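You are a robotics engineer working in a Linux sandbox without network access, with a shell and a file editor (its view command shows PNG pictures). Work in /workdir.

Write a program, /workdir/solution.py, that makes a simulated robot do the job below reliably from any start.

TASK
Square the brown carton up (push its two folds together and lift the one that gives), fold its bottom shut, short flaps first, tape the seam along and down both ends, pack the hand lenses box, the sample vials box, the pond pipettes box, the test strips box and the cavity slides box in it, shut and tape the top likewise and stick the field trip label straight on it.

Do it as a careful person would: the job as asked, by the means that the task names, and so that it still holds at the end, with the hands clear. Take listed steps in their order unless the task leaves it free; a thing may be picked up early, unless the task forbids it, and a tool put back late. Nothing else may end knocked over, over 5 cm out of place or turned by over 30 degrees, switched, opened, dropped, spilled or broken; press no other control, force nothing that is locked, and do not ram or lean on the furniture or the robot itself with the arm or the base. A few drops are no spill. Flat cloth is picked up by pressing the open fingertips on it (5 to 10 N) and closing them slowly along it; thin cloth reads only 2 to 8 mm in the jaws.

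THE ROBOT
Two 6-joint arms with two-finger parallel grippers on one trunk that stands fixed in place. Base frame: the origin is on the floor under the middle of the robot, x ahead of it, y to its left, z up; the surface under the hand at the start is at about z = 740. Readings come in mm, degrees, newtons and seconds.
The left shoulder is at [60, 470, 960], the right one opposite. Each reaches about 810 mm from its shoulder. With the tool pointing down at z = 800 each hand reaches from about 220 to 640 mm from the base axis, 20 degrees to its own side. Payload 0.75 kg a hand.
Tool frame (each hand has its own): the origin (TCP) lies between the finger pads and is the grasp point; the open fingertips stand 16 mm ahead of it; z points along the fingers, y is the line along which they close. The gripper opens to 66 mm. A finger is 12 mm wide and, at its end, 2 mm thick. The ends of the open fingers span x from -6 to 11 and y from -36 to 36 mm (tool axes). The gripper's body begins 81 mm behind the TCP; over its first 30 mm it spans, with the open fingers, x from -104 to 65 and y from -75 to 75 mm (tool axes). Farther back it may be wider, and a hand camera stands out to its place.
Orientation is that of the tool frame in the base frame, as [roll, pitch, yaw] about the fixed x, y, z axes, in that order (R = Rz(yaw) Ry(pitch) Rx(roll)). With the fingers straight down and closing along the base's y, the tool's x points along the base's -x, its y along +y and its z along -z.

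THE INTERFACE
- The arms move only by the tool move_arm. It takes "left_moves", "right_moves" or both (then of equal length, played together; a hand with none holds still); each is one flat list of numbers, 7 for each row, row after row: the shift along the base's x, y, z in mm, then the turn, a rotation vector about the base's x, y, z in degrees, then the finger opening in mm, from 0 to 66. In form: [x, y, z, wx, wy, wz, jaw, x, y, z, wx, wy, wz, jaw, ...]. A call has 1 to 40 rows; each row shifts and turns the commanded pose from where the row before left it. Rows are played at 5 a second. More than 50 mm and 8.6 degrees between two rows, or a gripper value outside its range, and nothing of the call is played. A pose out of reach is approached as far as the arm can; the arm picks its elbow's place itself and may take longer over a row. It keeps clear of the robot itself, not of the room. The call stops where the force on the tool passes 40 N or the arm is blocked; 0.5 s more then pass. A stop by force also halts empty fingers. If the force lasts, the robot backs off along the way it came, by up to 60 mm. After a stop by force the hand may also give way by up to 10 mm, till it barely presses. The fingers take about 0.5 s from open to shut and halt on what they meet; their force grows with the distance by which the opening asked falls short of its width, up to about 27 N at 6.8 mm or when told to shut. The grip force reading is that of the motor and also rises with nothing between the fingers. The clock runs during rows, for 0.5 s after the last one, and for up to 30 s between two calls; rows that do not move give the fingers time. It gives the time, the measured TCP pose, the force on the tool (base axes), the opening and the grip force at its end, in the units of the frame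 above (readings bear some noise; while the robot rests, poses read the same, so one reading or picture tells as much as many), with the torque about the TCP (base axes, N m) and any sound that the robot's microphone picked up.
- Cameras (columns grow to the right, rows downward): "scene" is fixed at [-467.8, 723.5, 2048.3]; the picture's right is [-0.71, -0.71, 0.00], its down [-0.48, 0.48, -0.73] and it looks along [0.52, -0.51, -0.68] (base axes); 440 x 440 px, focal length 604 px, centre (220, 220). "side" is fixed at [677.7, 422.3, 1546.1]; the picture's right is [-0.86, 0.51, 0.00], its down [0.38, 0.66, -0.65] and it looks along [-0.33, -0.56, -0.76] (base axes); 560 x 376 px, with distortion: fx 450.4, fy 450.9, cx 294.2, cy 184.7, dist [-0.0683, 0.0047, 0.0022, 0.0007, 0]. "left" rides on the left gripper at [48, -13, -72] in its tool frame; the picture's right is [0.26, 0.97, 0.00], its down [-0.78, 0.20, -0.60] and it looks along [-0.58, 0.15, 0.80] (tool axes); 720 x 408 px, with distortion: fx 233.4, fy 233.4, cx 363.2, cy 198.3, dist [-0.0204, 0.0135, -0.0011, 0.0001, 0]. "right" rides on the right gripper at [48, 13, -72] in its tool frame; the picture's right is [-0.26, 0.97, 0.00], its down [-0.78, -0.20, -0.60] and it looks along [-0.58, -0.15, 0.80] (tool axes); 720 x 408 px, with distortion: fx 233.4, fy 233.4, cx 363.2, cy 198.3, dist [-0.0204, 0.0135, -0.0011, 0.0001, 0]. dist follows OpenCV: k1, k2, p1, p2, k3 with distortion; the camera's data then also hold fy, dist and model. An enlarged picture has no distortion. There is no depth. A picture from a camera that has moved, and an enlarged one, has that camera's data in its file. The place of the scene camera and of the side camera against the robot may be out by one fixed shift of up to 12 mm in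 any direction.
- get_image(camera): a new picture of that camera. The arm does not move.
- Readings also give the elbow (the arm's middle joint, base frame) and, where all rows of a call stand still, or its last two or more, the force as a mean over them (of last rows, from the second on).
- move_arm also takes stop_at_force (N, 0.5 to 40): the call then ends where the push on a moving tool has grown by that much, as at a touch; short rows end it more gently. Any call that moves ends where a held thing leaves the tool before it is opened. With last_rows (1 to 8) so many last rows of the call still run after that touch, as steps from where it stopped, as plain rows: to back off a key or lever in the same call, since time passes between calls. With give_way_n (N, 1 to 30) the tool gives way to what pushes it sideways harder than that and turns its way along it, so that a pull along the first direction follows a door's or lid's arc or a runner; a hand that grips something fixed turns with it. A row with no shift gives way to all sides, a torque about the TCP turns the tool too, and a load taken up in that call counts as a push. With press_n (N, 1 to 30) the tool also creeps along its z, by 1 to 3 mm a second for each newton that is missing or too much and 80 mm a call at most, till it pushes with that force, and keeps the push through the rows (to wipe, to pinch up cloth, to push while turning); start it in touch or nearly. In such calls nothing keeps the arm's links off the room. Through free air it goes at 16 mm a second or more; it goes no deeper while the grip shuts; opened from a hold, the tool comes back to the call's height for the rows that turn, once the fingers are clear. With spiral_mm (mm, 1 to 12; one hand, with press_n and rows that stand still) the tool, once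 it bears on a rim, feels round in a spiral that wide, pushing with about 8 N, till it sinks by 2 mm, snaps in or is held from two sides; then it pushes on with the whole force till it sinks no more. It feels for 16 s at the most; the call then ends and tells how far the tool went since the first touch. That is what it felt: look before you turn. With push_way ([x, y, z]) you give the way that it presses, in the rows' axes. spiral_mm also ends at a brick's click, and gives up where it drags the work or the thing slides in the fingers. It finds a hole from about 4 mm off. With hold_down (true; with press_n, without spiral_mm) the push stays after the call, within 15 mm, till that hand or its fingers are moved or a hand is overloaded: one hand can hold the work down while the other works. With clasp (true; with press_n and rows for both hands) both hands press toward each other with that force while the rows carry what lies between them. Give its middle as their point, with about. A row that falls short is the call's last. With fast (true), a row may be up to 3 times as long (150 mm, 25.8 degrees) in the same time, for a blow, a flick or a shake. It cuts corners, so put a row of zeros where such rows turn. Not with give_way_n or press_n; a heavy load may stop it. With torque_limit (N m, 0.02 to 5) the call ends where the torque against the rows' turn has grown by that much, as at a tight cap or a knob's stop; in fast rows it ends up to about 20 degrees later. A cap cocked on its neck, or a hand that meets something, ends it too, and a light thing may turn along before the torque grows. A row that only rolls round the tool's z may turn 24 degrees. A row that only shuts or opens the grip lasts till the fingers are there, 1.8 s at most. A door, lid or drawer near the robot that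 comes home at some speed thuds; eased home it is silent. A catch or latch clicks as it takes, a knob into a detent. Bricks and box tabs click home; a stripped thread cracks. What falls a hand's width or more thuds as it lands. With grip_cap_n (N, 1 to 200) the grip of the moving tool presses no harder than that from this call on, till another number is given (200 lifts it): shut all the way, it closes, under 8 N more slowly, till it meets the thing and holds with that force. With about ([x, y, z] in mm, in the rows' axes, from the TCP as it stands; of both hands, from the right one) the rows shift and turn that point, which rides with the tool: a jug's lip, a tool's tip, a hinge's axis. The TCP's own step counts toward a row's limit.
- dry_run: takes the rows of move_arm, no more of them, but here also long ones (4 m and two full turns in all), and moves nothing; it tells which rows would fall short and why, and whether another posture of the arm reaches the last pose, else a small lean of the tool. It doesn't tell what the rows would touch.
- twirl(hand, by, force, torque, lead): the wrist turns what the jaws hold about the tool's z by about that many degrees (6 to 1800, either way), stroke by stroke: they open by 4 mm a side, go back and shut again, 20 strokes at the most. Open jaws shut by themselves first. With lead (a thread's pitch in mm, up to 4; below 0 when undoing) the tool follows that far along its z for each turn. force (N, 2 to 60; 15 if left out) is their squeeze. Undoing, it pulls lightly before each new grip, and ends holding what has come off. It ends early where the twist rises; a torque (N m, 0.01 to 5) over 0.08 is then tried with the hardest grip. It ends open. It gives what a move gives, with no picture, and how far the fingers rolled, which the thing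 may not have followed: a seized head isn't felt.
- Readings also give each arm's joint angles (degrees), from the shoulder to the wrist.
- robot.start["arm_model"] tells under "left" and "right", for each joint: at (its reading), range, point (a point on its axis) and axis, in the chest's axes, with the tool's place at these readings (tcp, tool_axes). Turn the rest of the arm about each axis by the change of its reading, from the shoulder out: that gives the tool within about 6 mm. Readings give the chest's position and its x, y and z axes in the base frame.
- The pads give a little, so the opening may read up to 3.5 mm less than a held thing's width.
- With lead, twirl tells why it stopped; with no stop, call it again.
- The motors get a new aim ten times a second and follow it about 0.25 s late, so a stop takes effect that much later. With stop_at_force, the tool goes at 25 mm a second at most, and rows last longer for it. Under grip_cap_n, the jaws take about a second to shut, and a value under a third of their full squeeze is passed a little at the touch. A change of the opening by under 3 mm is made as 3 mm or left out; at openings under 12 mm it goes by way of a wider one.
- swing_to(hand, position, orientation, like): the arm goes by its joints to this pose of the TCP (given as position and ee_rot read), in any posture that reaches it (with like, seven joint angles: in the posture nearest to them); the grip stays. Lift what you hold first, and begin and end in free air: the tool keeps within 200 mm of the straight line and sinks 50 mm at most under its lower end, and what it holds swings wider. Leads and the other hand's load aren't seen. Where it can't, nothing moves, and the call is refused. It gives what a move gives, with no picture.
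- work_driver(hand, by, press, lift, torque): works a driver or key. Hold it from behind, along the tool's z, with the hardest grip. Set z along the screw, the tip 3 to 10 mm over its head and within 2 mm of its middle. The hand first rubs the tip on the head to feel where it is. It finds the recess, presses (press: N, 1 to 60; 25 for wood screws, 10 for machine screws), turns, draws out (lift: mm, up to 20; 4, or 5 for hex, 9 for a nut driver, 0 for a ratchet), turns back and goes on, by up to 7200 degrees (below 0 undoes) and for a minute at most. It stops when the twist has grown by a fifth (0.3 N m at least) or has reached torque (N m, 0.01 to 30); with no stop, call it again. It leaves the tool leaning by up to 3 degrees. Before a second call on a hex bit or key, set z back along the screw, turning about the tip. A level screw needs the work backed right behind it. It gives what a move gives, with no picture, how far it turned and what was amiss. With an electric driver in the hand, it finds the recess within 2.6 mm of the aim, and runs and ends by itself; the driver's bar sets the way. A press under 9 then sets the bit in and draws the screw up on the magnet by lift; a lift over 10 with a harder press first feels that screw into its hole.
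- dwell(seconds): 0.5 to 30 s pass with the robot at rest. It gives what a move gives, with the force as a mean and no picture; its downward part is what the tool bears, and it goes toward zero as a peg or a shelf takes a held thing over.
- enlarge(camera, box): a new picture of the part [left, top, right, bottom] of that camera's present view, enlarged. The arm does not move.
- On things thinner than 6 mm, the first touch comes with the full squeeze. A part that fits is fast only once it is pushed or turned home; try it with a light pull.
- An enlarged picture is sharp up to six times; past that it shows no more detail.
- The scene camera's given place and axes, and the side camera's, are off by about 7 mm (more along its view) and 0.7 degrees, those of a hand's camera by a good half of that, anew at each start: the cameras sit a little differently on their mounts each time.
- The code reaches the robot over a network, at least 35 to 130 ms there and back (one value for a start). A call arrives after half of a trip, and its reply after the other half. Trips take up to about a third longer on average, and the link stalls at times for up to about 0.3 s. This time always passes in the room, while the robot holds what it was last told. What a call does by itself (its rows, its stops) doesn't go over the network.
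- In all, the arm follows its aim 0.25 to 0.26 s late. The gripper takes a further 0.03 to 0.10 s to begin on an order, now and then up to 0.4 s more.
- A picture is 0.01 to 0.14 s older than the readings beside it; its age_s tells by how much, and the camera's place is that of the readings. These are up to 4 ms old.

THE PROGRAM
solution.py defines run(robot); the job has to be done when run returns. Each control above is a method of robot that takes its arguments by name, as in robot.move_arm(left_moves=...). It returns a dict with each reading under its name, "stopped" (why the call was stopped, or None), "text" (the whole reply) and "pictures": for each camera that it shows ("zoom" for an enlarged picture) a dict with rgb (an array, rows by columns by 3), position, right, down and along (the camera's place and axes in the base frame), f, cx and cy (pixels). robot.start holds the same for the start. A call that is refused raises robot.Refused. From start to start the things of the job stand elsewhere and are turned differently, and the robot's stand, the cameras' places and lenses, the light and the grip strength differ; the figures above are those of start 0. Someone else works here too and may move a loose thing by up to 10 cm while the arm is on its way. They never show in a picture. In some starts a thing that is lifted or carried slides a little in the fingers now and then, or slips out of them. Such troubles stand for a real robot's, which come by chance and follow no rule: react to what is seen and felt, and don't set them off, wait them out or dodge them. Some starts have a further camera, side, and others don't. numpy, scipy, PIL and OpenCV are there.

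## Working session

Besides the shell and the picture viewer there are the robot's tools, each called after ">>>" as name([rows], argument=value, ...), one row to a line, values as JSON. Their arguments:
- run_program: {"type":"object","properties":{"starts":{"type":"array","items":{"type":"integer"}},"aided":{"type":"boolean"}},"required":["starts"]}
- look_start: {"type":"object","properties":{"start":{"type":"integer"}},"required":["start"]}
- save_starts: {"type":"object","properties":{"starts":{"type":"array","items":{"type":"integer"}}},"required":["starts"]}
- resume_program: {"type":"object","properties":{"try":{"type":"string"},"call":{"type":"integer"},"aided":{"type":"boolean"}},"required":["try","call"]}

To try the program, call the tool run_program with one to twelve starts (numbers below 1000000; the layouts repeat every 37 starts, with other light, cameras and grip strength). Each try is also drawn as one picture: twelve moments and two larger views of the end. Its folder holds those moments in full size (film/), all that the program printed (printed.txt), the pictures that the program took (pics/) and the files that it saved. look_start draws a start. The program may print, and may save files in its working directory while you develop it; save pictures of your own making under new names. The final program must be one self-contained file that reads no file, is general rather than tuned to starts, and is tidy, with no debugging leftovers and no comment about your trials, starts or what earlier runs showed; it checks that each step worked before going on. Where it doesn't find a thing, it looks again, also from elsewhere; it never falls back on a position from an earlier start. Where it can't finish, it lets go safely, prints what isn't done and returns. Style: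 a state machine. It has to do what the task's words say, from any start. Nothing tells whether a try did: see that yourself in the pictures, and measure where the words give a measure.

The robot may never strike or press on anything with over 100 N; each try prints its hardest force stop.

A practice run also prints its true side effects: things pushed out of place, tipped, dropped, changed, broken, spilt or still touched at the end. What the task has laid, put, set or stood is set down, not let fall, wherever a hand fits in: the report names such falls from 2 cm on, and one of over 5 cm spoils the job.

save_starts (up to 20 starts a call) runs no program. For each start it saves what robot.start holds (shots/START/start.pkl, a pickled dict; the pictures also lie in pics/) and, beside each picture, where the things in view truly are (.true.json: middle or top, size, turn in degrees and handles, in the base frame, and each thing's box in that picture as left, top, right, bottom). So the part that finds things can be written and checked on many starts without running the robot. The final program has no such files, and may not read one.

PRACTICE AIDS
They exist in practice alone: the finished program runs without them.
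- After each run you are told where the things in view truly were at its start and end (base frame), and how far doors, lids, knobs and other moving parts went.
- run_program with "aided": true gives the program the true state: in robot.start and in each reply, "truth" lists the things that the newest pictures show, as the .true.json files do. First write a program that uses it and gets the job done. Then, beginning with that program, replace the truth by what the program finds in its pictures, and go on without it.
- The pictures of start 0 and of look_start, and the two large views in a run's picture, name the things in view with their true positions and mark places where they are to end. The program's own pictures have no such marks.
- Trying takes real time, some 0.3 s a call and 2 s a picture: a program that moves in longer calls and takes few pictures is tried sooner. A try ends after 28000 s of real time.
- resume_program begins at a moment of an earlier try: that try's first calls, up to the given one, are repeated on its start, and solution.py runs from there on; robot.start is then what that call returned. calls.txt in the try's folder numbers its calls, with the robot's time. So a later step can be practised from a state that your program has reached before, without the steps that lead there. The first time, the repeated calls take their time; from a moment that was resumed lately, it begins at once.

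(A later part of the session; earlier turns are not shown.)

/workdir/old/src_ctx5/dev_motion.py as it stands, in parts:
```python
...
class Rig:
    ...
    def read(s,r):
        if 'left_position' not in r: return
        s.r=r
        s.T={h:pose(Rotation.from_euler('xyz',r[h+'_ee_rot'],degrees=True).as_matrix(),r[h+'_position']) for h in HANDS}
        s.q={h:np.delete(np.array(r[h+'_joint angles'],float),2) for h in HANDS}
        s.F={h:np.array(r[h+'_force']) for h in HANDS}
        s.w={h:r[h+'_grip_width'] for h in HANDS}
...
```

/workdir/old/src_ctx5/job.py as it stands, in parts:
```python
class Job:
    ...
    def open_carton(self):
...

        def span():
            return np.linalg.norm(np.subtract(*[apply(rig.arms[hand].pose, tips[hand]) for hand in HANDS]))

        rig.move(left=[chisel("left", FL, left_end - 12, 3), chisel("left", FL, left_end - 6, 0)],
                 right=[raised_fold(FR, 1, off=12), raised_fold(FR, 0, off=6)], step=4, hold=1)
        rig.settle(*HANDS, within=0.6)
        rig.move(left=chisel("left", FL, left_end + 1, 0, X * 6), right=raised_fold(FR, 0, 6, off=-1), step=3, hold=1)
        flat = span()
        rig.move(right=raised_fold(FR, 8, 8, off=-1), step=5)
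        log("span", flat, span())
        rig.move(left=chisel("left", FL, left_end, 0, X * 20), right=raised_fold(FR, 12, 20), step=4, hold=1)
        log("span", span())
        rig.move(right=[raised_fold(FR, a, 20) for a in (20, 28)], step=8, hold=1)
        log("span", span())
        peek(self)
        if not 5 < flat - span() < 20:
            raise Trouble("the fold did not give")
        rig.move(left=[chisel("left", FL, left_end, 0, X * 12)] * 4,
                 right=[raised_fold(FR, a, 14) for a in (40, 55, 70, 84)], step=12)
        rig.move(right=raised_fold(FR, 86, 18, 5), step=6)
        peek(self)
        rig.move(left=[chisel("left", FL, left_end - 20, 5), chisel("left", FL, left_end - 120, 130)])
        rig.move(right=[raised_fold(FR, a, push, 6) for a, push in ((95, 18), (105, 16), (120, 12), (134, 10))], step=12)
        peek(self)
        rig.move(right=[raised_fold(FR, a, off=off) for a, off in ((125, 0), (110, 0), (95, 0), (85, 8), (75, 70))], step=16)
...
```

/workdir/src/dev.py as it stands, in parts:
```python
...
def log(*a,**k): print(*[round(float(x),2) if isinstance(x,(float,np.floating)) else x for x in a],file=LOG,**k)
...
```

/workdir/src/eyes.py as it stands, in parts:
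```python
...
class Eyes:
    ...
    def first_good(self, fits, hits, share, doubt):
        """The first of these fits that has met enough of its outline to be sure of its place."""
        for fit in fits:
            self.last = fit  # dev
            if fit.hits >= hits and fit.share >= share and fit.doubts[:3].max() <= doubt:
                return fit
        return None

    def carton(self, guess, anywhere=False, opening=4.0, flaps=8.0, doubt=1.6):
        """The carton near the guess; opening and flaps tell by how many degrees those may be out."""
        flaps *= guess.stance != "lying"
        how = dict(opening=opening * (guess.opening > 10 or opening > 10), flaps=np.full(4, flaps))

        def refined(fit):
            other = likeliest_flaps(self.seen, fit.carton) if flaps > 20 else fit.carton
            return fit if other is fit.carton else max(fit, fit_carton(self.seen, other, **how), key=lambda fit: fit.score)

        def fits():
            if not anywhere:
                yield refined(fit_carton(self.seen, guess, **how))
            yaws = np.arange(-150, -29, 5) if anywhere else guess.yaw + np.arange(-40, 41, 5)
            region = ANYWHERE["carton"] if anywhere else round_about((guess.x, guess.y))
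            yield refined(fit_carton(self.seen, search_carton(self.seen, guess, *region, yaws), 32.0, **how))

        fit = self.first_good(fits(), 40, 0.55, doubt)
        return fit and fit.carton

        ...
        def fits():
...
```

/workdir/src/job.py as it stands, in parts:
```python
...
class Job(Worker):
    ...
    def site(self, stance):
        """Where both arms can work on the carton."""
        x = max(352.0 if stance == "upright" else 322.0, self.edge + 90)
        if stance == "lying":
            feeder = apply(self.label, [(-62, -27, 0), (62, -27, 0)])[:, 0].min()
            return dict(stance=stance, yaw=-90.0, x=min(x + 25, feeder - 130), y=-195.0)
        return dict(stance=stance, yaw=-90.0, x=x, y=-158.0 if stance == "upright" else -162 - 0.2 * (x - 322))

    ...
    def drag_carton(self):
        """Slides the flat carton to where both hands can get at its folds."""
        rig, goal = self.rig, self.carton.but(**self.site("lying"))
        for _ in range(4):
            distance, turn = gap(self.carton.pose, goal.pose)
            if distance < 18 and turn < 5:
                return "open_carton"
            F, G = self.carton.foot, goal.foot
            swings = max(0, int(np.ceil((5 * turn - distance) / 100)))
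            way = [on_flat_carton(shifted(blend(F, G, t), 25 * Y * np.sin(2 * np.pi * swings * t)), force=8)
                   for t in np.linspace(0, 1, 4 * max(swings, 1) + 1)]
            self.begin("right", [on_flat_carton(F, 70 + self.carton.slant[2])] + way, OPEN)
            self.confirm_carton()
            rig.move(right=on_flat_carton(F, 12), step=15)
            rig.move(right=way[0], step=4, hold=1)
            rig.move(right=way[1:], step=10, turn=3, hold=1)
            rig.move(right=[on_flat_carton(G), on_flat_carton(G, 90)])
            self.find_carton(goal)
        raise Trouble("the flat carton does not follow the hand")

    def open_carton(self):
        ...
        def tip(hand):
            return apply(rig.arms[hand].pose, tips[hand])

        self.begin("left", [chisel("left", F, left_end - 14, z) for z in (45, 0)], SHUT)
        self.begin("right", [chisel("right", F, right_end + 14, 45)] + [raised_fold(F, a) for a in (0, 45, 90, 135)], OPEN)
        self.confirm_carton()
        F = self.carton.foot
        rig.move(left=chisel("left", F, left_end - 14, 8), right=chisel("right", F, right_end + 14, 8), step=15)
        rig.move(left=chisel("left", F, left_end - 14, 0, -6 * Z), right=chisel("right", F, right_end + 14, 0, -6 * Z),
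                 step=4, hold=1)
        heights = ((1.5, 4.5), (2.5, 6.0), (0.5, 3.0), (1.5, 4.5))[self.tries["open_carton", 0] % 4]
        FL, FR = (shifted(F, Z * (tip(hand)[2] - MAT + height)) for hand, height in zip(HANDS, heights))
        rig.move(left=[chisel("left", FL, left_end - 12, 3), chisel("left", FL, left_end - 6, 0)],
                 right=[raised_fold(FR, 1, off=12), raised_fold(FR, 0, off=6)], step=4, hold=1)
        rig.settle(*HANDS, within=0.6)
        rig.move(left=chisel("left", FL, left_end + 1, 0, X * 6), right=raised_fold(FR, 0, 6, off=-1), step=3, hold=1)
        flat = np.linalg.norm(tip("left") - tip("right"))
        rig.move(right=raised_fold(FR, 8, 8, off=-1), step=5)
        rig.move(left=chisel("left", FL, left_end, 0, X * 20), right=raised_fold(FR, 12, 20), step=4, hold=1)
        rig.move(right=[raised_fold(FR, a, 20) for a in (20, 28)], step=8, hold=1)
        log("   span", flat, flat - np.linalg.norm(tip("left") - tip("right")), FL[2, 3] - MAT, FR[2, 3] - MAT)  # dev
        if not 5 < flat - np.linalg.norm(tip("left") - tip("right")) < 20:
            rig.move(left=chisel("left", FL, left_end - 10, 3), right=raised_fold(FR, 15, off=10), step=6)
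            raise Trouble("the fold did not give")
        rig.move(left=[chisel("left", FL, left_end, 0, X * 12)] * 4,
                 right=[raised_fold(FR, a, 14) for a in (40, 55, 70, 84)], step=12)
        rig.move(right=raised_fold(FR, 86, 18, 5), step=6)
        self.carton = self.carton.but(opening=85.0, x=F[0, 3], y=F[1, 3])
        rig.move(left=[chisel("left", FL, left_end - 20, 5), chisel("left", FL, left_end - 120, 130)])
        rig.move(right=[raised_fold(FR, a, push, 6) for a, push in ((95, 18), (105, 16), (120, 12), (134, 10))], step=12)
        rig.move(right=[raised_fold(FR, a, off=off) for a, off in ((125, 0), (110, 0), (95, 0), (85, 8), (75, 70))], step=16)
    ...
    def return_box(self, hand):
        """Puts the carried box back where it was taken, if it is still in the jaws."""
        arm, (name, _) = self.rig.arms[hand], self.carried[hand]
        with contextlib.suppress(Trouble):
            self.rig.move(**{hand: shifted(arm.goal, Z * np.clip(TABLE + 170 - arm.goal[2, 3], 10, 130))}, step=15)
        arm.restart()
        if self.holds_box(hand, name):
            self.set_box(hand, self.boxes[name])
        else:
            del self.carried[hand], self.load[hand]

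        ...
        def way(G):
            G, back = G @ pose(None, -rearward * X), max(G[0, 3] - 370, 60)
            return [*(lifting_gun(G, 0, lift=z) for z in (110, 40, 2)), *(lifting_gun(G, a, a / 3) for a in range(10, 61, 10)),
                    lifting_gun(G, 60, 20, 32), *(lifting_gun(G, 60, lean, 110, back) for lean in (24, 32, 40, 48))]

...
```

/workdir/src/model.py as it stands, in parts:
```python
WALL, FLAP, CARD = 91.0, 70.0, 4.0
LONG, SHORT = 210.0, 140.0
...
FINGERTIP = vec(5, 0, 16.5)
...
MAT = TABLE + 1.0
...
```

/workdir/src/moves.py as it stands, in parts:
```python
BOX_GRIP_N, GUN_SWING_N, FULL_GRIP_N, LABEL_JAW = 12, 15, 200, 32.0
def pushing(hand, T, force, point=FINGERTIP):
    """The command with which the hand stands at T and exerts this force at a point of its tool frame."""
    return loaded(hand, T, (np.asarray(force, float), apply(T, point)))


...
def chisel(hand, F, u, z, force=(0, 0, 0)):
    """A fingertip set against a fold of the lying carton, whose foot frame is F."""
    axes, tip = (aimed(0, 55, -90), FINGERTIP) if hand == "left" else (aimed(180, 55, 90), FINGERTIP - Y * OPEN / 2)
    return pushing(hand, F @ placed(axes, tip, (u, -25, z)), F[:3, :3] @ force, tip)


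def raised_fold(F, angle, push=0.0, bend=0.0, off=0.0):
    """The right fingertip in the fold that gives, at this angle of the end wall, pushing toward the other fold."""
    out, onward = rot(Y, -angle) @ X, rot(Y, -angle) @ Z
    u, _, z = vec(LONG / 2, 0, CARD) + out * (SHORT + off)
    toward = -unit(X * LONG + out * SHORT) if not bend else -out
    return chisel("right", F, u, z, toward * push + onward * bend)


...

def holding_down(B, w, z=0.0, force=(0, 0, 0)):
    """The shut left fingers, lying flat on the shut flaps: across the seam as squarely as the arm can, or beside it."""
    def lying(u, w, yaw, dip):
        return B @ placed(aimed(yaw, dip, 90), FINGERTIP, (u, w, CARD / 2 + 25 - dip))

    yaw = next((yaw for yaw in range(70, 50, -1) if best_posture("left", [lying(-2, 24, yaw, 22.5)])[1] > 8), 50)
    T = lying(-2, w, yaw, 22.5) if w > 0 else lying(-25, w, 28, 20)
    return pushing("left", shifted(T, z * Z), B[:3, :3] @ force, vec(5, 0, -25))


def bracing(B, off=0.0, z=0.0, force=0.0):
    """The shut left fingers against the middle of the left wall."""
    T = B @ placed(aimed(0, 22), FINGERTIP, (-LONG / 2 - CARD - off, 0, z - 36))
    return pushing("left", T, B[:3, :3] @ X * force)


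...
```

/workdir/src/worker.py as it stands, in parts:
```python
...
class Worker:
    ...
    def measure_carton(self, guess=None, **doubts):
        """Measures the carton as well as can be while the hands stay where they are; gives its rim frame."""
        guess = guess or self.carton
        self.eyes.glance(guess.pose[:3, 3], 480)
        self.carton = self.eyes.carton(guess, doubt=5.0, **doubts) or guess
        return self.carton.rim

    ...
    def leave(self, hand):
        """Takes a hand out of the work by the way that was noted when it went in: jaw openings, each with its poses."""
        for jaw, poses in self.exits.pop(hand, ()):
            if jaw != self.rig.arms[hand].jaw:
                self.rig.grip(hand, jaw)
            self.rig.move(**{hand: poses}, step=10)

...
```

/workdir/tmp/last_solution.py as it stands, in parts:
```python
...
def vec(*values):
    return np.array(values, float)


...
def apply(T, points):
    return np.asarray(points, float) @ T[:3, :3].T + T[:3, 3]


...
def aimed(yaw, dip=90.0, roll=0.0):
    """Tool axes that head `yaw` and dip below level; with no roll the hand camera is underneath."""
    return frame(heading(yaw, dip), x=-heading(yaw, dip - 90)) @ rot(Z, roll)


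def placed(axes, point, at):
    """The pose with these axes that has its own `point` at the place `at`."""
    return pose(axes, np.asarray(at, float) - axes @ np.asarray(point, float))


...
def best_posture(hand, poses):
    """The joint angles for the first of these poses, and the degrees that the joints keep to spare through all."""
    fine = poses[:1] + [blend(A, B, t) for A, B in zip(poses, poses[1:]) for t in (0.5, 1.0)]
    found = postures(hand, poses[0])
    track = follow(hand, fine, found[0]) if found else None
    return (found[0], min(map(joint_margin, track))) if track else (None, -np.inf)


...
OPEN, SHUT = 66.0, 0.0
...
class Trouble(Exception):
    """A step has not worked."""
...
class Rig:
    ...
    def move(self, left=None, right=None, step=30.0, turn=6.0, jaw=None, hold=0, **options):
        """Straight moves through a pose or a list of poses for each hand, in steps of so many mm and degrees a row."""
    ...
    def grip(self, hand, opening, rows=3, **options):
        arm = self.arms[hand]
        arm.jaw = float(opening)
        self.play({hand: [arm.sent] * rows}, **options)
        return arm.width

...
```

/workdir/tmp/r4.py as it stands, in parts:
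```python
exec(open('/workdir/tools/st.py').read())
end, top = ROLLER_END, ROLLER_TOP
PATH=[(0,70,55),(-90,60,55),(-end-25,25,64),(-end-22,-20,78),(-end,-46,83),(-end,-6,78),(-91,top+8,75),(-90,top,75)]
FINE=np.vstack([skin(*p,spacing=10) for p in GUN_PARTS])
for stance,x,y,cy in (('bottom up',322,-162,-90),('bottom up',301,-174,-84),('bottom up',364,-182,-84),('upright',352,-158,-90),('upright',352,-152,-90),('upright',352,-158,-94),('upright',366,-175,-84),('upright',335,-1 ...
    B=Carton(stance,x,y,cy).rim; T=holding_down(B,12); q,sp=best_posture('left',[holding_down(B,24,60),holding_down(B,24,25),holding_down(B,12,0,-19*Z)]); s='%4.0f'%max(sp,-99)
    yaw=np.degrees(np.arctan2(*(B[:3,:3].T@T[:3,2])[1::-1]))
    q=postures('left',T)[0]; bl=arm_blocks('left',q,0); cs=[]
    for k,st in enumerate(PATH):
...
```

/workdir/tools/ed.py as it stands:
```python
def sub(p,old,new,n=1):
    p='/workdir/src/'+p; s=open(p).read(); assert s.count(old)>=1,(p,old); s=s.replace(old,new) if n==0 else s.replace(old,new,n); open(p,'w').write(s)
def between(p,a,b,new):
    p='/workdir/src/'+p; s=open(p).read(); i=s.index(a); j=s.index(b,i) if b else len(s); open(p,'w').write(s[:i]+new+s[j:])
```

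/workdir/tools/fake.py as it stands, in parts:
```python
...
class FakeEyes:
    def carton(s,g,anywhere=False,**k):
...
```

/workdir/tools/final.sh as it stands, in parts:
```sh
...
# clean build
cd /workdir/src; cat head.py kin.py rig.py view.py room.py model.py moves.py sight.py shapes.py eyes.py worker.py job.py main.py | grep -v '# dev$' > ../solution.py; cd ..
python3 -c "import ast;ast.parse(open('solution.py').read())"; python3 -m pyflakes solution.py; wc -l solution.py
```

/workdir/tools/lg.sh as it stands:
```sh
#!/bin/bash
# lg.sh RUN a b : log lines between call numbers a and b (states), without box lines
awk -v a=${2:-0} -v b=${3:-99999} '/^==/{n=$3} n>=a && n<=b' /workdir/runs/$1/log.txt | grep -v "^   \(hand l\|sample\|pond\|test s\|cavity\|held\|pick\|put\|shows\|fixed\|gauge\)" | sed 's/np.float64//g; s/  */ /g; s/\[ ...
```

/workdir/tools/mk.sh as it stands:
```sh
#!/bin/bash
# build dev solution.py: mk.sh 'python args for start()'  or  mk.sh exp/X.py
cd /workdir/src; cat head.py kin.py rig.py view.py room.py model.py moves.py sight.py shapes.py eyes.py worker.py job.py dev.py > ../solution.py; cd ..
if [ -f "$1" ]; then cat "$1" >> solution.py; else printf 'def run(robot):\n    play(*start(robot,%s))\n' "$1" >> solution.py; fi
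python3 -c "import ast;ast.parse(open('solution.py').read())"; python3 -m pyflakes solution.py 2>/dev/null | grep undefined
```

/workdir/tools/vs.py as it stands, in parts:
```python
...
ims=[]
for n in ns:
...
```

```bash
cd /workdir; cat > tmp/e1.py <<'EOF'
exec(open('/workdir/tools/ed.py').read())
between('moves.py','def holding_down(','def bracing(','''def holding_down(B, w, z=0.0, force=(0, 0, 0)):
    """The shut left fingers, lying flat on the shut flaps: across the seam as squarely as the arm can, or beside it."""
    u, yaws, dip = (-2, range(70, 49, -1), 22.5) if w > 0 else (-25, [28], 20)
    poses = [B @ placed(aimed(yaw, dip, 90), FINGERTIP, (u, w, CARD / 2 + 25 - dip + z)) for yaw in yaws]
    T = next((T for T in poses if best_posture("left", [T])[1] > 8), poses[-1])
    return pushing("left", T, B[:3, :3] @ force, vec(5, 0, -25))


''')
sub('job.py','y=-158.0 if stance == "upright" else -162 - 0.2 * (x - 322)','y=-155.0 if stance == "upright" else -157 - 0.2 * (x - 322)')
EOF
python3 tmp/e1.py; python3 tmp/r4.py; W=200 tools/lg.sh 101_start16 100 300
```

```text
bottom up 322 -162 -90 yaw 70   10 [20. 17. 29. 37. 21. 16. -2. -4.] wrist [145. -96. 991.]
bottom up 301 -174 -84 yaw 66    6 [20. 12. 24. 31. 15. 11. -7. -8.] wrist [ 121. -114.  991.]
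bottom up 364 -182 -84 yaw 60    5 [ 20.   4.  16.  22.   7.   3. -13. -12.] wrist [ 191. -102.  991.]
upright 352 -158 -90 yaw 66    6 [20. 12. 24. 31. 15. 11. -7. -8.] wrist [179. -79. 921.]
upright 352 -152 -90 yaw 68    6 [20. 14. 27. 34. 18. 14. -4. -6.] wrist [177. -80. 921.]
upright 352 -158 -94 yaw 70    6 [20. 17. 29. 37. 21. 16. -2. -4.] wrist [180. -80. 921.]
upright 366 -175 -84 yaw 54    5 [ 21.   0.  12.  12.   4.  -5. -12. -12.] wrist [202. -76. 921.]
upright 335 -150 -96 yaw 70   10 [20. 17. 29. 37. 21. 16. -2. -4.] wrist [165. -66. 921.]
upright 380 -180 -80 yaw 50    3 [ 21.  -4.  11.   8.   1.  -7.  -9. -11.] wrist [216. -80. 921.]
== clear_site 116 t0
== drag_carton 138 t168
 C #143 LRscsi 423 0.92 d0.7 ly [482.6 -210.8 -75.8 2.1] [0 0 0 0] | err [2.1 -0.2 -0.1 0.1] [0 0 0 0] 
 C #151 LRscsi 424 0.98 d0.7 ly [391.1 -198.6 -89.7 2.1] [0 0 0 0] | err [1.3 -0.7 0.1 0.1] [0 0 0 0] 
== open_carton 151 t0
 C #157 LRscsi 311 0.94 d0.8 ly [391.3 -197.2 -89.6 2.1] [0 0 0 0] | err [1.6 0.7 0.2 0.1] [0 0 0 0] 
 span 333.1 50.89 6.32 6.52
!! TROUBLE open_carton 167 the fold did not give
 PEEK 168 Bb=0 Bw=178 Fb=-0 Lb=0 Lt=0 Lw=2 Rb=-0 Rw=2
== take_stock 168 t0
 C #176 LRscsi 429 0.94 d0.9 ly [392. -189.5 -89.9 2.1] [0 0 0 0] | err [1.2 -0.9 -0.2 0.1] [0 0 0 0] 
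 C #182 LRscsi 564 0.96 d0.5 ly [391.2 -187.8 -89.9 2.3] [0 0 0 0] | err [0.6 0.8 -0.1 0.3] [0 0 0 0] 
== clear_site 199 t0
== drag_carton 199 t0
== open_carton 199 t0
 C #205 LRscsi 324 0.95 d0.7 ly [391.5 -188.6 -89.8 2.3] [0 0 0 0] | err [0.8 -0. 0. 0.3] [0 0 0 0] 
 span 347.53 59.61 2.83 8.73
!! TROUBLE open_carton 215 the fold did not give
 PEEK 216 Bb=0 Bw=178 Lb=0 Lt=0 Lw=2 Rb=-0 Rt=0 Rw=2
== take_stock 216 t0
 C #223 LRscsi 441 0.98 d0.7 ly [389.3 -206.9 -82.2 2.1] [0 0 0 0] | err [0.5 -0.1 -0.1 0.1] [0 0 0 0] 
 C #229 LRscsi 521 0.95 d0.6 ly [389. -207.1 -82. 2.1] [0 0 0 0] | err [0.5 -0.1 0.1 0.1] [0 0 0 0] 
== clear_site 246 t0
== drag_carton 246 t0
 C #251 LRscsi 397 0.98 d0.7 ly [389.9 -207.3 -82. 2.1] [0 0 0 0] | err [1.2 -0.5 -0. 0.1] [0 0 0 0] 
 C #259 LRscsi 424 0.98 d0.7 ly [388.8 -200.6 -90.5 2.1] [0 0 0 0] | err [0.9 -0.7 0. 0.1] [0 0 0 0] 
== open_carton 259 t0
 C #265 LRscsi 305 0.93 d0.8 ly [389. -199.7 -90.4 2.1] [0 0 0 0] | err [1.1 0.2 0. 0.1] [0 0 0 0] 
 span 347.76 59.48 2.47 4.74
!! TROUBLE open_carton 275 the fold did not give
 PEEK 276 Bb=0 Bt=0 Bw=178 Lt=0 Lw=2 Rb=0 Rt=0 Rw=2
== take_stock 276 t0
 C #283 Lscsi 361 0.95 d1.0 ly [381.3 -270.2 -81.2 2.1] [0 0 0 0] | err [1.7 -1.2 -0.2 0.1] [0 0 0 0] 
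 C #289 LRscsi 489 0.96 d0.7 ly [380.5 -269. -81.2 2. ] [0 0 0 0] | err [1. 0.1 0.1 0. ] [0 0 0 0] 
```

```bash
cd /workdir; grep -H "   span" runs/*/log.txt | sed 's/runs\///; s/\/log.txt://' ; ls runs/101_start16 | head -30; grep -n "" runs/101_start16/calls.txt | sed -n 258,278p | cut -c1-250
```

```text
094_start11   span 348.92 12.77 1.69 6.24
094_start20   span 348.06 12.8 0.36 5.12
098_start16   span 347.22 12.72 2.44 4.84
098_start24   span 347.71 11.12 2.63 5.95
098_start3   span 351.53 17.19 2.26 9.17
098_start30   span 346.79 12.19 1.2 5.59
101_start16   span 333.1 50.89 6.32 6.52
101_start16   span 347.53 59.61 2.83 8.73
101_start16   span 347.76 59.48 2.47 4.74
101_start16   span 346.96 15.79 3.39 7.38
101_start24   span 347.98 11.4 2.84 5.31
101_start3   span 350.44 13.63 2.42 7.99
101_start5   span 346.6 12.86 -0.34 5.15
calls.txt
film
film.png
log.txt
pics
printed.txt
solution.py
state_0.pkl
state_116.pkl
state_138.pkl
state_151.pkl
state_168.pkl
state_199.pkl
state_216.pkl
state_246.pkl
state_259.pkl
state_276.pkl
state_306.pkl
state_318.pkl
state_342.pkl
state_358.pkl
state_373.pkl
state_38.pkl
state_398.pkl
state_411.pkl
state_425.pkl
state_429.pkl
state_459.pkl
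state_460.pkl
state_493.pkl
258:258 287.7 s enlarge
259:259 287.7 s enlarge
260:260 291.6 s move_arm
261:261 294.0 s move_arm
262:262 294.0 s get_image
263:263 294.1 s get_image
264:264 294.1 s enlarge
265:265 294.2 s enlarge
266:266 295.7 s move_arm
267:267 297.5 s move_arm
268:268 299.5 s move_arm
269:269 300.2 s move_arm
270:270 301.1 s move_arm
271:271 303.3 s move_arm
272:272 304.7 s move_arm
273:273 307.2 s move_arm
274:274 309.2 s move_arm
275:275 311.8 s move_arm
276:276 311.8 s enlarge
277:277 313.6 s move_arm
278:278 315.4 s move_arm
```

```bash
cd /workdir; cat > tmp/e1.py <<'EOF'
exec(open('/workdir/tools/ed.py').read())
sub('job.py','''            return apply(rig.arms[hand].pose, tips[hand])

''','''            return apply(rig.arms[hand].pose, tips[hand])

        def span():
            return np.linalg.norm(tip("left") - tip("right"))

''')
sub('job.py','((1.5, 4.5), (2.5, 6.0), (0.5, 3.0), (1.5, 4.5))[self.tries["open_carton", 0] % 4]','((1.5, 4.5), (1.0, 4.5), (1.5, 4.0), (1.0, 5.0))[self.tries["open_carton", 0] % 4]')
between('job.py','        flat = np.linalg.norm(tip("left") - tip("right"))','            rig.move(left=chisel("left", FL, left_end - 10, 3)','''        flat = span()
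        rig.move(right=raised_fold(FR, 8, 8, off=-1), step=5)
        caught = span() > LONG + SHORT - 12
        log("   span", flat, span(), end="")  # dev
        if caught:
            rig.move(left=chisel("left", FL, left_end, 0, X * 20), right=raised_fold(FR, 12, 20), step=4, hold=1)
            rig.move(right=[raised_fold(FR, a, 20) for a in (20, 28)], step=8, hold=1)
        log("", flat - span(), FL[2, 3] - MAT, FR[2, 3] - MAT)  # dev
        if not (caught and 5 < flat - span() < 20):
''')
EOF
python3 tmp/e1.py; grep -n "TROUBLE\|force" runs/101_start*/log.txt | cut -c1-330; W=200 tools/lg.sh 101_start3 38 140 | head -30
```

```text
runs/101_start16/log.txt:28:!! TROUBLE clear_site 82 the pond pipettes box is not in the jaws
runs/101_start16/log.txt:32:!! TROUBLE take_stock 84 a move fell short: row 1 (row 1: the arm can't take that pose from this posture; short by 0.0 mm and 3.0 degrees)
runs/101_start16/log.txt:54:!! TROUBLE open_carton 167 the fold did not give
runs/101_start16/log.txt:69:!! TROUBLE open_carton 215 the fold did not give
runs/101_start16/log.txt:86:!! TROUBLE open_carton 275 the fold did not give
runs/101_start16/log.txt:132:!! TROUBLE tape_seam 459 the right arm cannot reach [ 354.  -29. 1110.]
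runs/101_start16/log.txt:161:!! TROUBLE tape_seam 559 a move fell short: row 3 (row 3: the arm is stretched; short by 9.0 mm and 2.0 degrees)
runs/101_start16/log.txt:164:561 t658 r p[ 347.9  -49.5 1111.4] e[-245.6  478.4   81.5] F[ -7. -10. -12.] w21.8 stopped in row 4 (right hand): the force on the tool passed its limit at 40 N (the readings are from after the stop); the commanded pose is now the measured one
runs/101_start16/log.txt:165:!! TROUBLE take_stock 561 a move fell short: stopped in row 4 (right hand): the force on the tool passed its limit at 40 N (the readings are from after the stop); the commanded pose is now the measured one
runs/101_start16/log.txt:183:!! TROUBLE fold_far_flap 614 the left arm cannot reach [ 364. -168.  990.]
runs/101_start24/log.txt:43:!! TROUBLE brace_carton 156 the short flap is not in the jaws
runs/101_start24/log.txt:59:!! TROUBLE take_stock 193 the carton is not to be seen
runs/101_start24/log.txt:75:!! TROUBLE take_stock 227 the carton is not to be seen
runs/101_start24/log.txt:91:!! TROUBLE take_stock 261 the carton is not to be seen
runs/101_start24/log.txt:107:!! TROUBLE take_stock 295 the carton is not to be seen
runs/101_start24/log.txt:123:!! TROUBLE take_stock 329 the carton is not to be seen
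runs/101_start24/log.txt:139:!! TROUBLE take_stock 363 the carton is not to be seen
runs/101_start3/log.txt:38:118 t161 r p[ 351.8 -339.5  772.1] e[1.4 0.6 8.2] F[-3. -2.  2.] w66.0 stopped in row 6 (right hand): the force on the tool passed its limit at 53 N (the readings are from after the stop); the commanded pose is now the measured one
runs/101_start3/log.txt:39:!! TROUBLE drag_carton 118 a move fell short: stopped in row 6 (right hand): the force on the tool passed its limit at 53 N (the readings are from after the stop); the commanded pose is now the measured one
runs/101_start3/log.txt:85:!! TROUBLE tape_seam 299 the right arm cannot reach [ 356. -407. 1176.]
runs/101_start3/log.txt:99:!! TROUBLE fold_near_flap 341 the near flap does not lie over the short ones
runs/101_start3/log.txt:125:!! TROUBLE tape_seam 427 the right arm cannot reach [ 331. -412. 1176.]
runs/101_start3/log.txt:151:!! TROUBLE tape_seam 517 the right arm cannot reach [ 318. -426. 1173.]
runs/101_start3/log.txt:172:!! TROUBLE check_flaps 581 the flaps do not lie flat
runs/101_start3/log.txt:230:!! TROUBLE check_tape 766 the tape does not hold the left wall
runs/101_start3/log.txt:381:!! TROUBLE check_tape 1269 the tape does not hold the left wall, the right wall, the seam
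runs/101_start3/log.txt:387:!! TROUBLE bring_back 1282 the left arm cannot reach [483.  -0. 836.]
runs/101_start5/log.txt:64:!! TROUBLE check_flaps 236 the flaps do not lie flat
runs/101_start5/log.txt:107:!! TROUBLE check_tape 378 the tape does not hold the left wall
runs/101_start5/log.txt:119:!! TROUBLE fold_near_flap 408 the long flap is not in the jaws
runs/101_start5/log.txt:130:!! TROUBLE hold_flaps 435 the left arm cannot reach [ 301. -173.  990.]
runs/101_start5/log.txt:141:!! TROUBLE hold_flaps 459 the left arm cannot reach [ 301. -173.  990.]
runs/101_start5/log.txt:152:!! TROUBLE hold_flaps 483 the left arm cannot reach [ 301. -174.  990.]
runs/101_start5/log.txt:163:!! TROUBLE hold_flaps 507 the left arm cannot reach [ 302. -174.  990.]
runs/101_start5/log.txt:174:!! TROUBLE hold_flaps 531 the left arm cannot reach [ 301. -173.  990.]
runs/101_start5/log.txt:185:!! TROUBLE hold_flaps 555 the left arm cannot reach [ 301. -174.  990.]
== clear_site 38 t0
== drag_carton 112 t155
 C #116 Rscsi 324 0.94 d0.9 ly [350.9 -325.6 -99.3 2. ] [0 0 0 0] | err [0.5 -1.5 0. 0. ] [0 0 0 0] 
118 t161 r p[351.8 -339.5 772.1] e[1.4 0.6 8.2] F[-3. -2. 2.] w66.0 stopped in row 6 (right hand): the force on the tool passed its limit at 53 N 
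!! TROUBLE drag_carton 118 a move fell short: stopped in row 6 (right hand): the force on the tool passed its limit at 53 N 
 PEEK 119 Bb=0 Bt=0 Bw=178 Fb=0 Ft=0 Lw=2 Rb=-0 Rt=-0 Rw=2
== take_stock 119 t0
 C #124 Rscsi 370 0.94 d0.8 ly [350.1 -324.1 -99.1 2. ] [0 0 0 0] | err [-0.6 -0.4 0.2 -0. ] [0 0 0 0] 
 C #130 LRscsi 577 0.91 d0.7 ly [351.4 -326.1 -99.1 2. ] [0 0 0 0] | err [1. -2.4 0.3 -0. ] [0 0 0 0] 
```

```bash
cd /workdir; sed -n 22,46p runs/101_start24/log.txt | cut -c1-200; sed -n 14,40p runs/101_start16/log.txt | cut -c1-200
```

```text
   pick hand lenses [ 0.2  0.  -1.2]
   held #68 L 80 1.00 d1.5 [-1.5 -0.6  4.   0.  -1.9  0. ] | true [-0.  -0.9  3.1] 1
   put hand lenses [-1.   0.6  0.6]
   hand lenses  #76 Lscsi 87 0.99 d0.8 [399.  190.5 756.  140.1] | err [ 0.7 -0.9  0.  -0.6] 
   sample vials #80 Lscsi 129 0.91 d0.7 [376.6  56.  757.   82.1] | err [ 1.4 -0.9 -1.   1.4] tilt 1
   pick sample vials [ 1.4  0.3 -0.8]
   held #87 L 75 0.96 d1.6 [-1.2 -0.5  3.6 -0.   1.1 -0. ] | true [-2.1  0.3  2.6] 1
   put sample vials [-0.6  1.  -1. ]
   sample vials #95 Lscsi 100 0.99 d0.8 [521.2 351.9 757.  166. ] | err [-0.8  1.3  0.   0.3] 
== drag_carton 96 t142
   C #101 LRscsi 382 0.95 d0.7 ly [ 358.5 -199.9  -99.6    2. ] [0 0 0 0] | err [1.8 0.5 0.1 0. ] [0 0 0 0] 
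   C #109 LRscsi 350 0.96 d0.8 ly [ 352.9 -196.7  -92.5    2. ] [0 0 0 0] | err [2.1 0.8 0.1 0. ] [0 0 0 0] 
== open_carton 109 t0
   C #115 LRscsi 371 0.97 d0.8 ly [ 353.1 -196.2  -92.3    2. ] [0 0 0 0] | err [2.2 1.3 0.2 0. ] [0 0 0 0] 
   span 347.98 11.4 2.84 5.31
   C #133 LRscsi 361 0.89 d0.9 ly [ 356.  -138.9  -93.5   75.3] [0 0 0 0] | err [ 1.2  3.1  0.4 -1. ] [0 0 0 0] 
== stand_bottom_up 133 t0
   C #139 LRscsi 395 0.84 d0.7 ly [ 355.9 -137.8  -93.4   74.6] [0 0 0 0] | err [ 0.8  4.2  0.4 -1.7] [0 0 0 0] 
   C #149 LRscsi 238 0.82 d0.9 bo [ 326.4 -158.1  -89.5   89.9] [ 0  3  2 -3] | err [ 2.9  3.7 -0.6  1.9] [0 0 0 0] 
== brace_carton 149 t0
   C #154 LRscsi 42 0.12 d2.5 NONE | true [305.5 -88.8 -58.6  59.2] [ 0 -7  1 18] res 92
!! TROUBLE brace_carton 156 the short flap is not in the jaws
   PEEK 157 Bb=-31 Bw=127 Fb=-5 Lb=11 Lw=53 Rb=45 Rt=-1 Rw=53
== take_stock 157 t0
   C #164 scsi 11 0.05 d19.6 NONE | true [ 317.1  -55.  -191.2   89.9] [-1  3  2 -3] res 64
   fixed side [-5.5  5.   0.7 -4.2  0.4  0.2] 1134 0.84 [1.2 1.4 1.  1.2 0.7 1.4]
== clear_site 38 t0
   test strips  #42 Lscsi 119 0.92 d0.8 [351.6  70.4 753.  -47.1] | err [-0.3 -1.5  0.   0. ] 
   pick test strips [ 0.1  0.7 -0.8]
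   held #48 L 32 0.68 d2.3 [ 1.6  0.4  0.8 -0.  -0.3  0. ] | true [ 1.8 -0.1  2.9] 0
   put test strips [-0.7  0.1 -1.8]
   test strips  #56 Lscsi 99 0.96 d0.8 [493.9 269.3 753.  -24.4] | err [-0.6 -0.2  0.  -0.2] 
   hand lenses  #60 Lscsi 104 0.96 d0.8 [449.9  66.4 756.   73.5] | err [0.  0.7 0.  0.7] 
   pick hand lenses [-0.8 -0.7 -0. ]
   held #66 L 66 0.82 d1.3 [ 2.4 -0.1  3.   0.  -0.5 -0. ] | true [ 2.  -0.7  1.8] 0
   put hand lenses [-1.   1.  -2.3]
   hand lenses  #74 Lscsi 143 0.97 d0.8 [332.  312.4 756.  148.9] | err [ 0.4  0.3  0.  -1. ] 
   pond pipette #78 Lscsi 138 0.94 d0.8 [ 643.8   91.1  754.  -134.4] | err [ 0.9  1.   0.  -0.2] 
   pick pond pipettes [ 2.5 -3.2  8.1]
!! TROUBLE clear_site 82 the pond pipettes box is not in the jaws
   PEEK 83 Bt=0 Bw=178 Fb=0 Ft=0 Lb=0 Lt=0 Lw=2 Rt=-0
== take_stock 83 t0
84 t110 l p[631.1  82.  773.3] e[ 2.1 -7.4 10.7] F[ 6. -6. -0.] w63.2  left hand out of reach, approached as far as the arm can=row 1 (row 1: the arm can't take that pose from this posture; short by 0
!! TROUBLE take_stock 84 a move fell short: row 1 (row 1: the arm can't take that pose from this posture; short by 0.0 mm and 3.0 degrees)
   PEEK 85 Bt=0 Fb=0 Ft=0 Lb=0 Lt=0 Lw=2 Rt=-0
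== take_stock 85 t0
   C #92 LRscsi 427 0.85 d0.7 ly [ 481.7 -210.   -75.8    2.3] [0 0 0 0] | err [1.4 0.6 0.  0.3] [0 0 0 0] 
   C #98 LRscsi 502 0.89 d0.6 ly [ 482.4 -209.9  -75.8    2.1] [0 0 0 0] | err [ 2.3  0.7 -0.1  0.1] [0 0 0 0] 
   hand lenses  #103 Lscsi 106 0.95 d0.8 [331.7 311.8 756.  149.4] | err [ 0.1 -0.2  0.  -0.4] 
   sample vials #106 Lscsi 119 0.89 d0.8 [ 401.5  191.5  757.  -102.1] | err [-0.7 -0.3  0.   0.1] 
   pond pipette #110 LRscsi 145 0.96 d1.0 [ 647.3   97.   754.  -161.4] | err [1.4 2.9 0.  0.8] 
   test strips  #113 Lscsi 95 0.88 d1.1 [494.2 269.1 753.  -24.4] | err [-0.3 -0.4  0.  -0.3] 
```

```bash
cd /workdir; python3 tools/vs.py 101_start24 4 380 145-157
```

```text
(no output)
```

View /workdir/tmp/a.png

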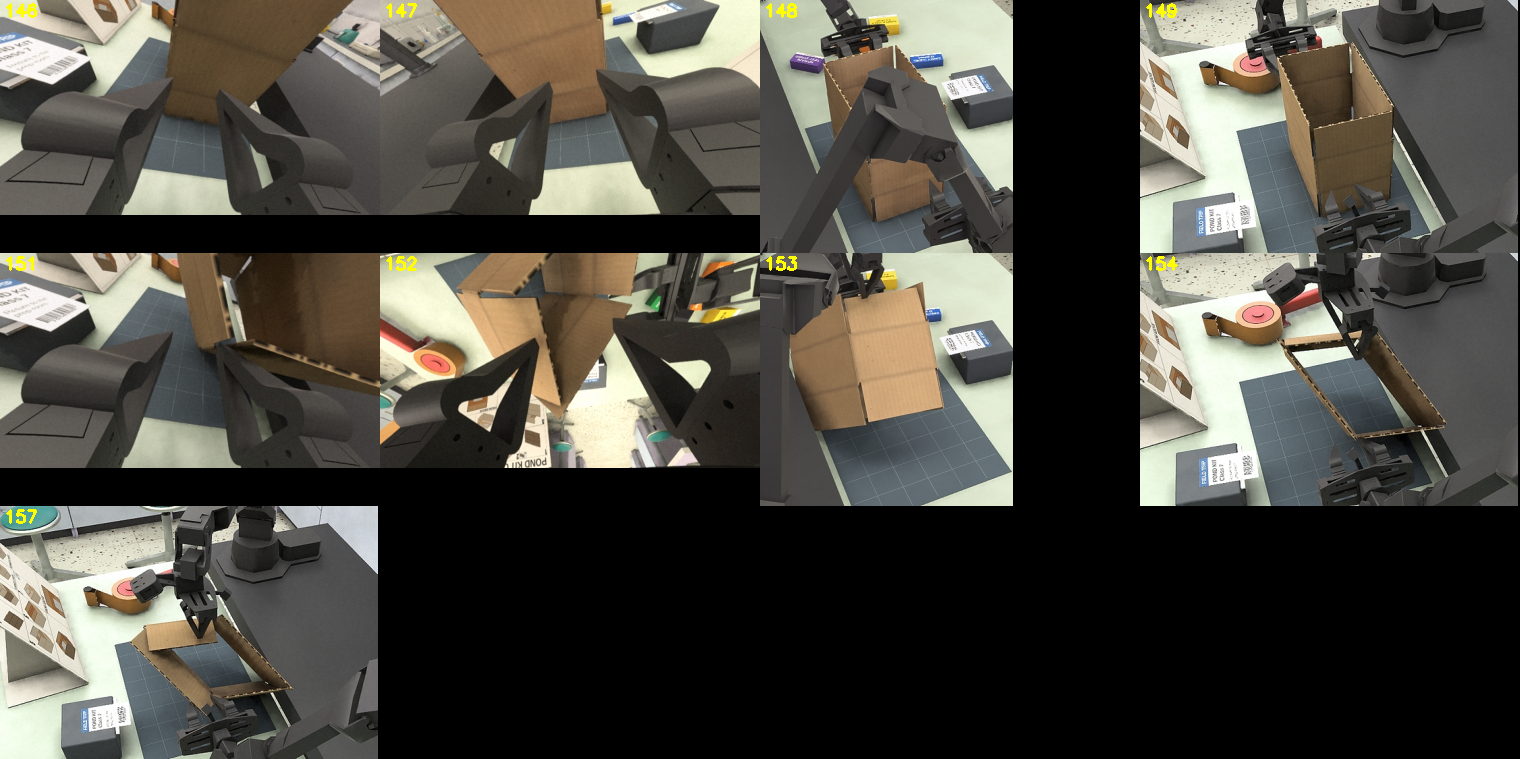

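```bash
cd /workdir; for r in 097_start11 098_start30 098_start24 098_start3 098_start16 101_start3 101_start5 101_start16 105_start3; do awk -v r=$r '/^==/{s=$2} /   C .*NONE/{print r,s,$0}' runs/$r/log.txt | cut -c1-150; done; grep -c "   C " runs/098_start30/log.txt
```

```text
098_start24 brace_carton    C #151 LRscsi 86 0.25 d4.3 NONE | true [ 298.  -108.4  -59.5   70.4] [ 0 -6  0 23] res 106
098_start24 take_stock    C #349 scsi 222 0.85 d1.7 NONE | true [ 319.  -162.2  -90.6   89.8] [90 90 90 90] 
098_start24 tape_seam    C #442 LRscsi 179 0.52 d1.4 NONE | true [ 321.1 -165.4  -90.3   89.9] [90 90 90 90] 
098_start24 tape_seam    C #848 LRscsi 162 0.48 d1.3 NONE | true [ 339.5 -154.8  -88.7   89.8] [89 89 90 90] 
098_start16 take_stock    C #382 scsi 197 0.67 d1.6 NONE | true [ 323.7 -141.4  -89.4   88.2] [52 52 90 88] res 6
098_start16 take_stock    C #631 scsi 253 0.83 d1.6 NONE | true [ 344.3 -150.4  -88.7   89.1] [51 52 90 88] 
101_start3 take_stock    C #528 scsi 264 0.82 d1.7 NONE | true [ 297.9 -163.6  -88.7   87.4] [53 53 89 89] 
101_start3 take_stock    C #588 scsi 236 0.67 d1.7 NONE | true [ 289.  -198.4  -89.1   87.3] [53 53 89 89] res 6
101_start3 tape_seam    C #1233 LRscsi 191 0.55 d1.0 NONE | true [ 287.3 -159.4 -109.3   88.8] [73 48 88 89] 
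101_start3 tape_seam    C #1244 LRscsi 260 0.52 d0.9 NONE | true [ 340.2 -131.3 -123.7   88.8] [51 29 86 90] 
101_start3 check_tape    C #1269 scsiLRscsi 151 0.15 d1.3 NONE | true [ 370.6 -134.7 -128.7   88.8] [51 90 87 88] 
101_start16 take_stock    C #571 scsi 266 0.91 d1.6 NONE | true [ 370.6 -171.5  -88.2   87.3] [53 52 89 89] 
46
```

```bash
cd /workdir; cat > tmp/e1.py <<'EOF'
exec(open('/workdir/tools/ed.py').read())
sub('eyes.py','def carton(self, guess, anywhere=False, opening=4.0, flaps=8.0, doubt=1.6):','def carton(self, guess, anywhere=False, opening=4.0, flaps=8.0, share=0.55, doubt=1.6):')
sub('eyes.py','fit = self.first_good(fits(), 40, 0.55, doubt)','fit = self.first_good(fits(), 40, share, doubt)')
sub('worker.py','''        self.carton = self.eyes.carton(guess, doubt=5.0, **doubts) or guess
''','''        found = self.eyes.carton(guess, doubt=5.0, **doubts)
        if not (found or self.eyes.carton(guess, share=0.3, doubt=20.0, **doubts)):
            raise Trouble("the carton does not show where it should")
        self.carton = found or guess
''')
sub('job.py','rig.move(right=way[0], step=4, hold=1)','rig.move(right=way[0], step=2.5, hold=1)')
sub('worker.py','''        with contextlib.suppress(Trouble):
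            self.leave(hand)
        if arm.jaw < 10 and arm.width > 1:
            self.rig.grip(hand, min(arm.width + 14, OPEN), grip_cap_n=FULL_GRIP_N)
''','''        with contextlib.suppress(Trouble):
            self.leave(hand)
        if arm.jaw < 10 and arm.width > 1:
            with contextlib.suppress(Trouble):
                self.rig.grip(hand, min(arm.width + 14, OPEN), grip_cap_n=FULL_GRIP_N)
''')
EOF
python3 tmp/e1.py; python3 tools/fake.py 16 2>&1 | tail -3; tools/mk.sh "halt=8,peek=1"
```

```text
16 press_label {'left': array([16., 96.]), 'right': array([  6., 109.])} t996
   label on carton [ 0.  34.   2.5] 0.0
The job is done.
```

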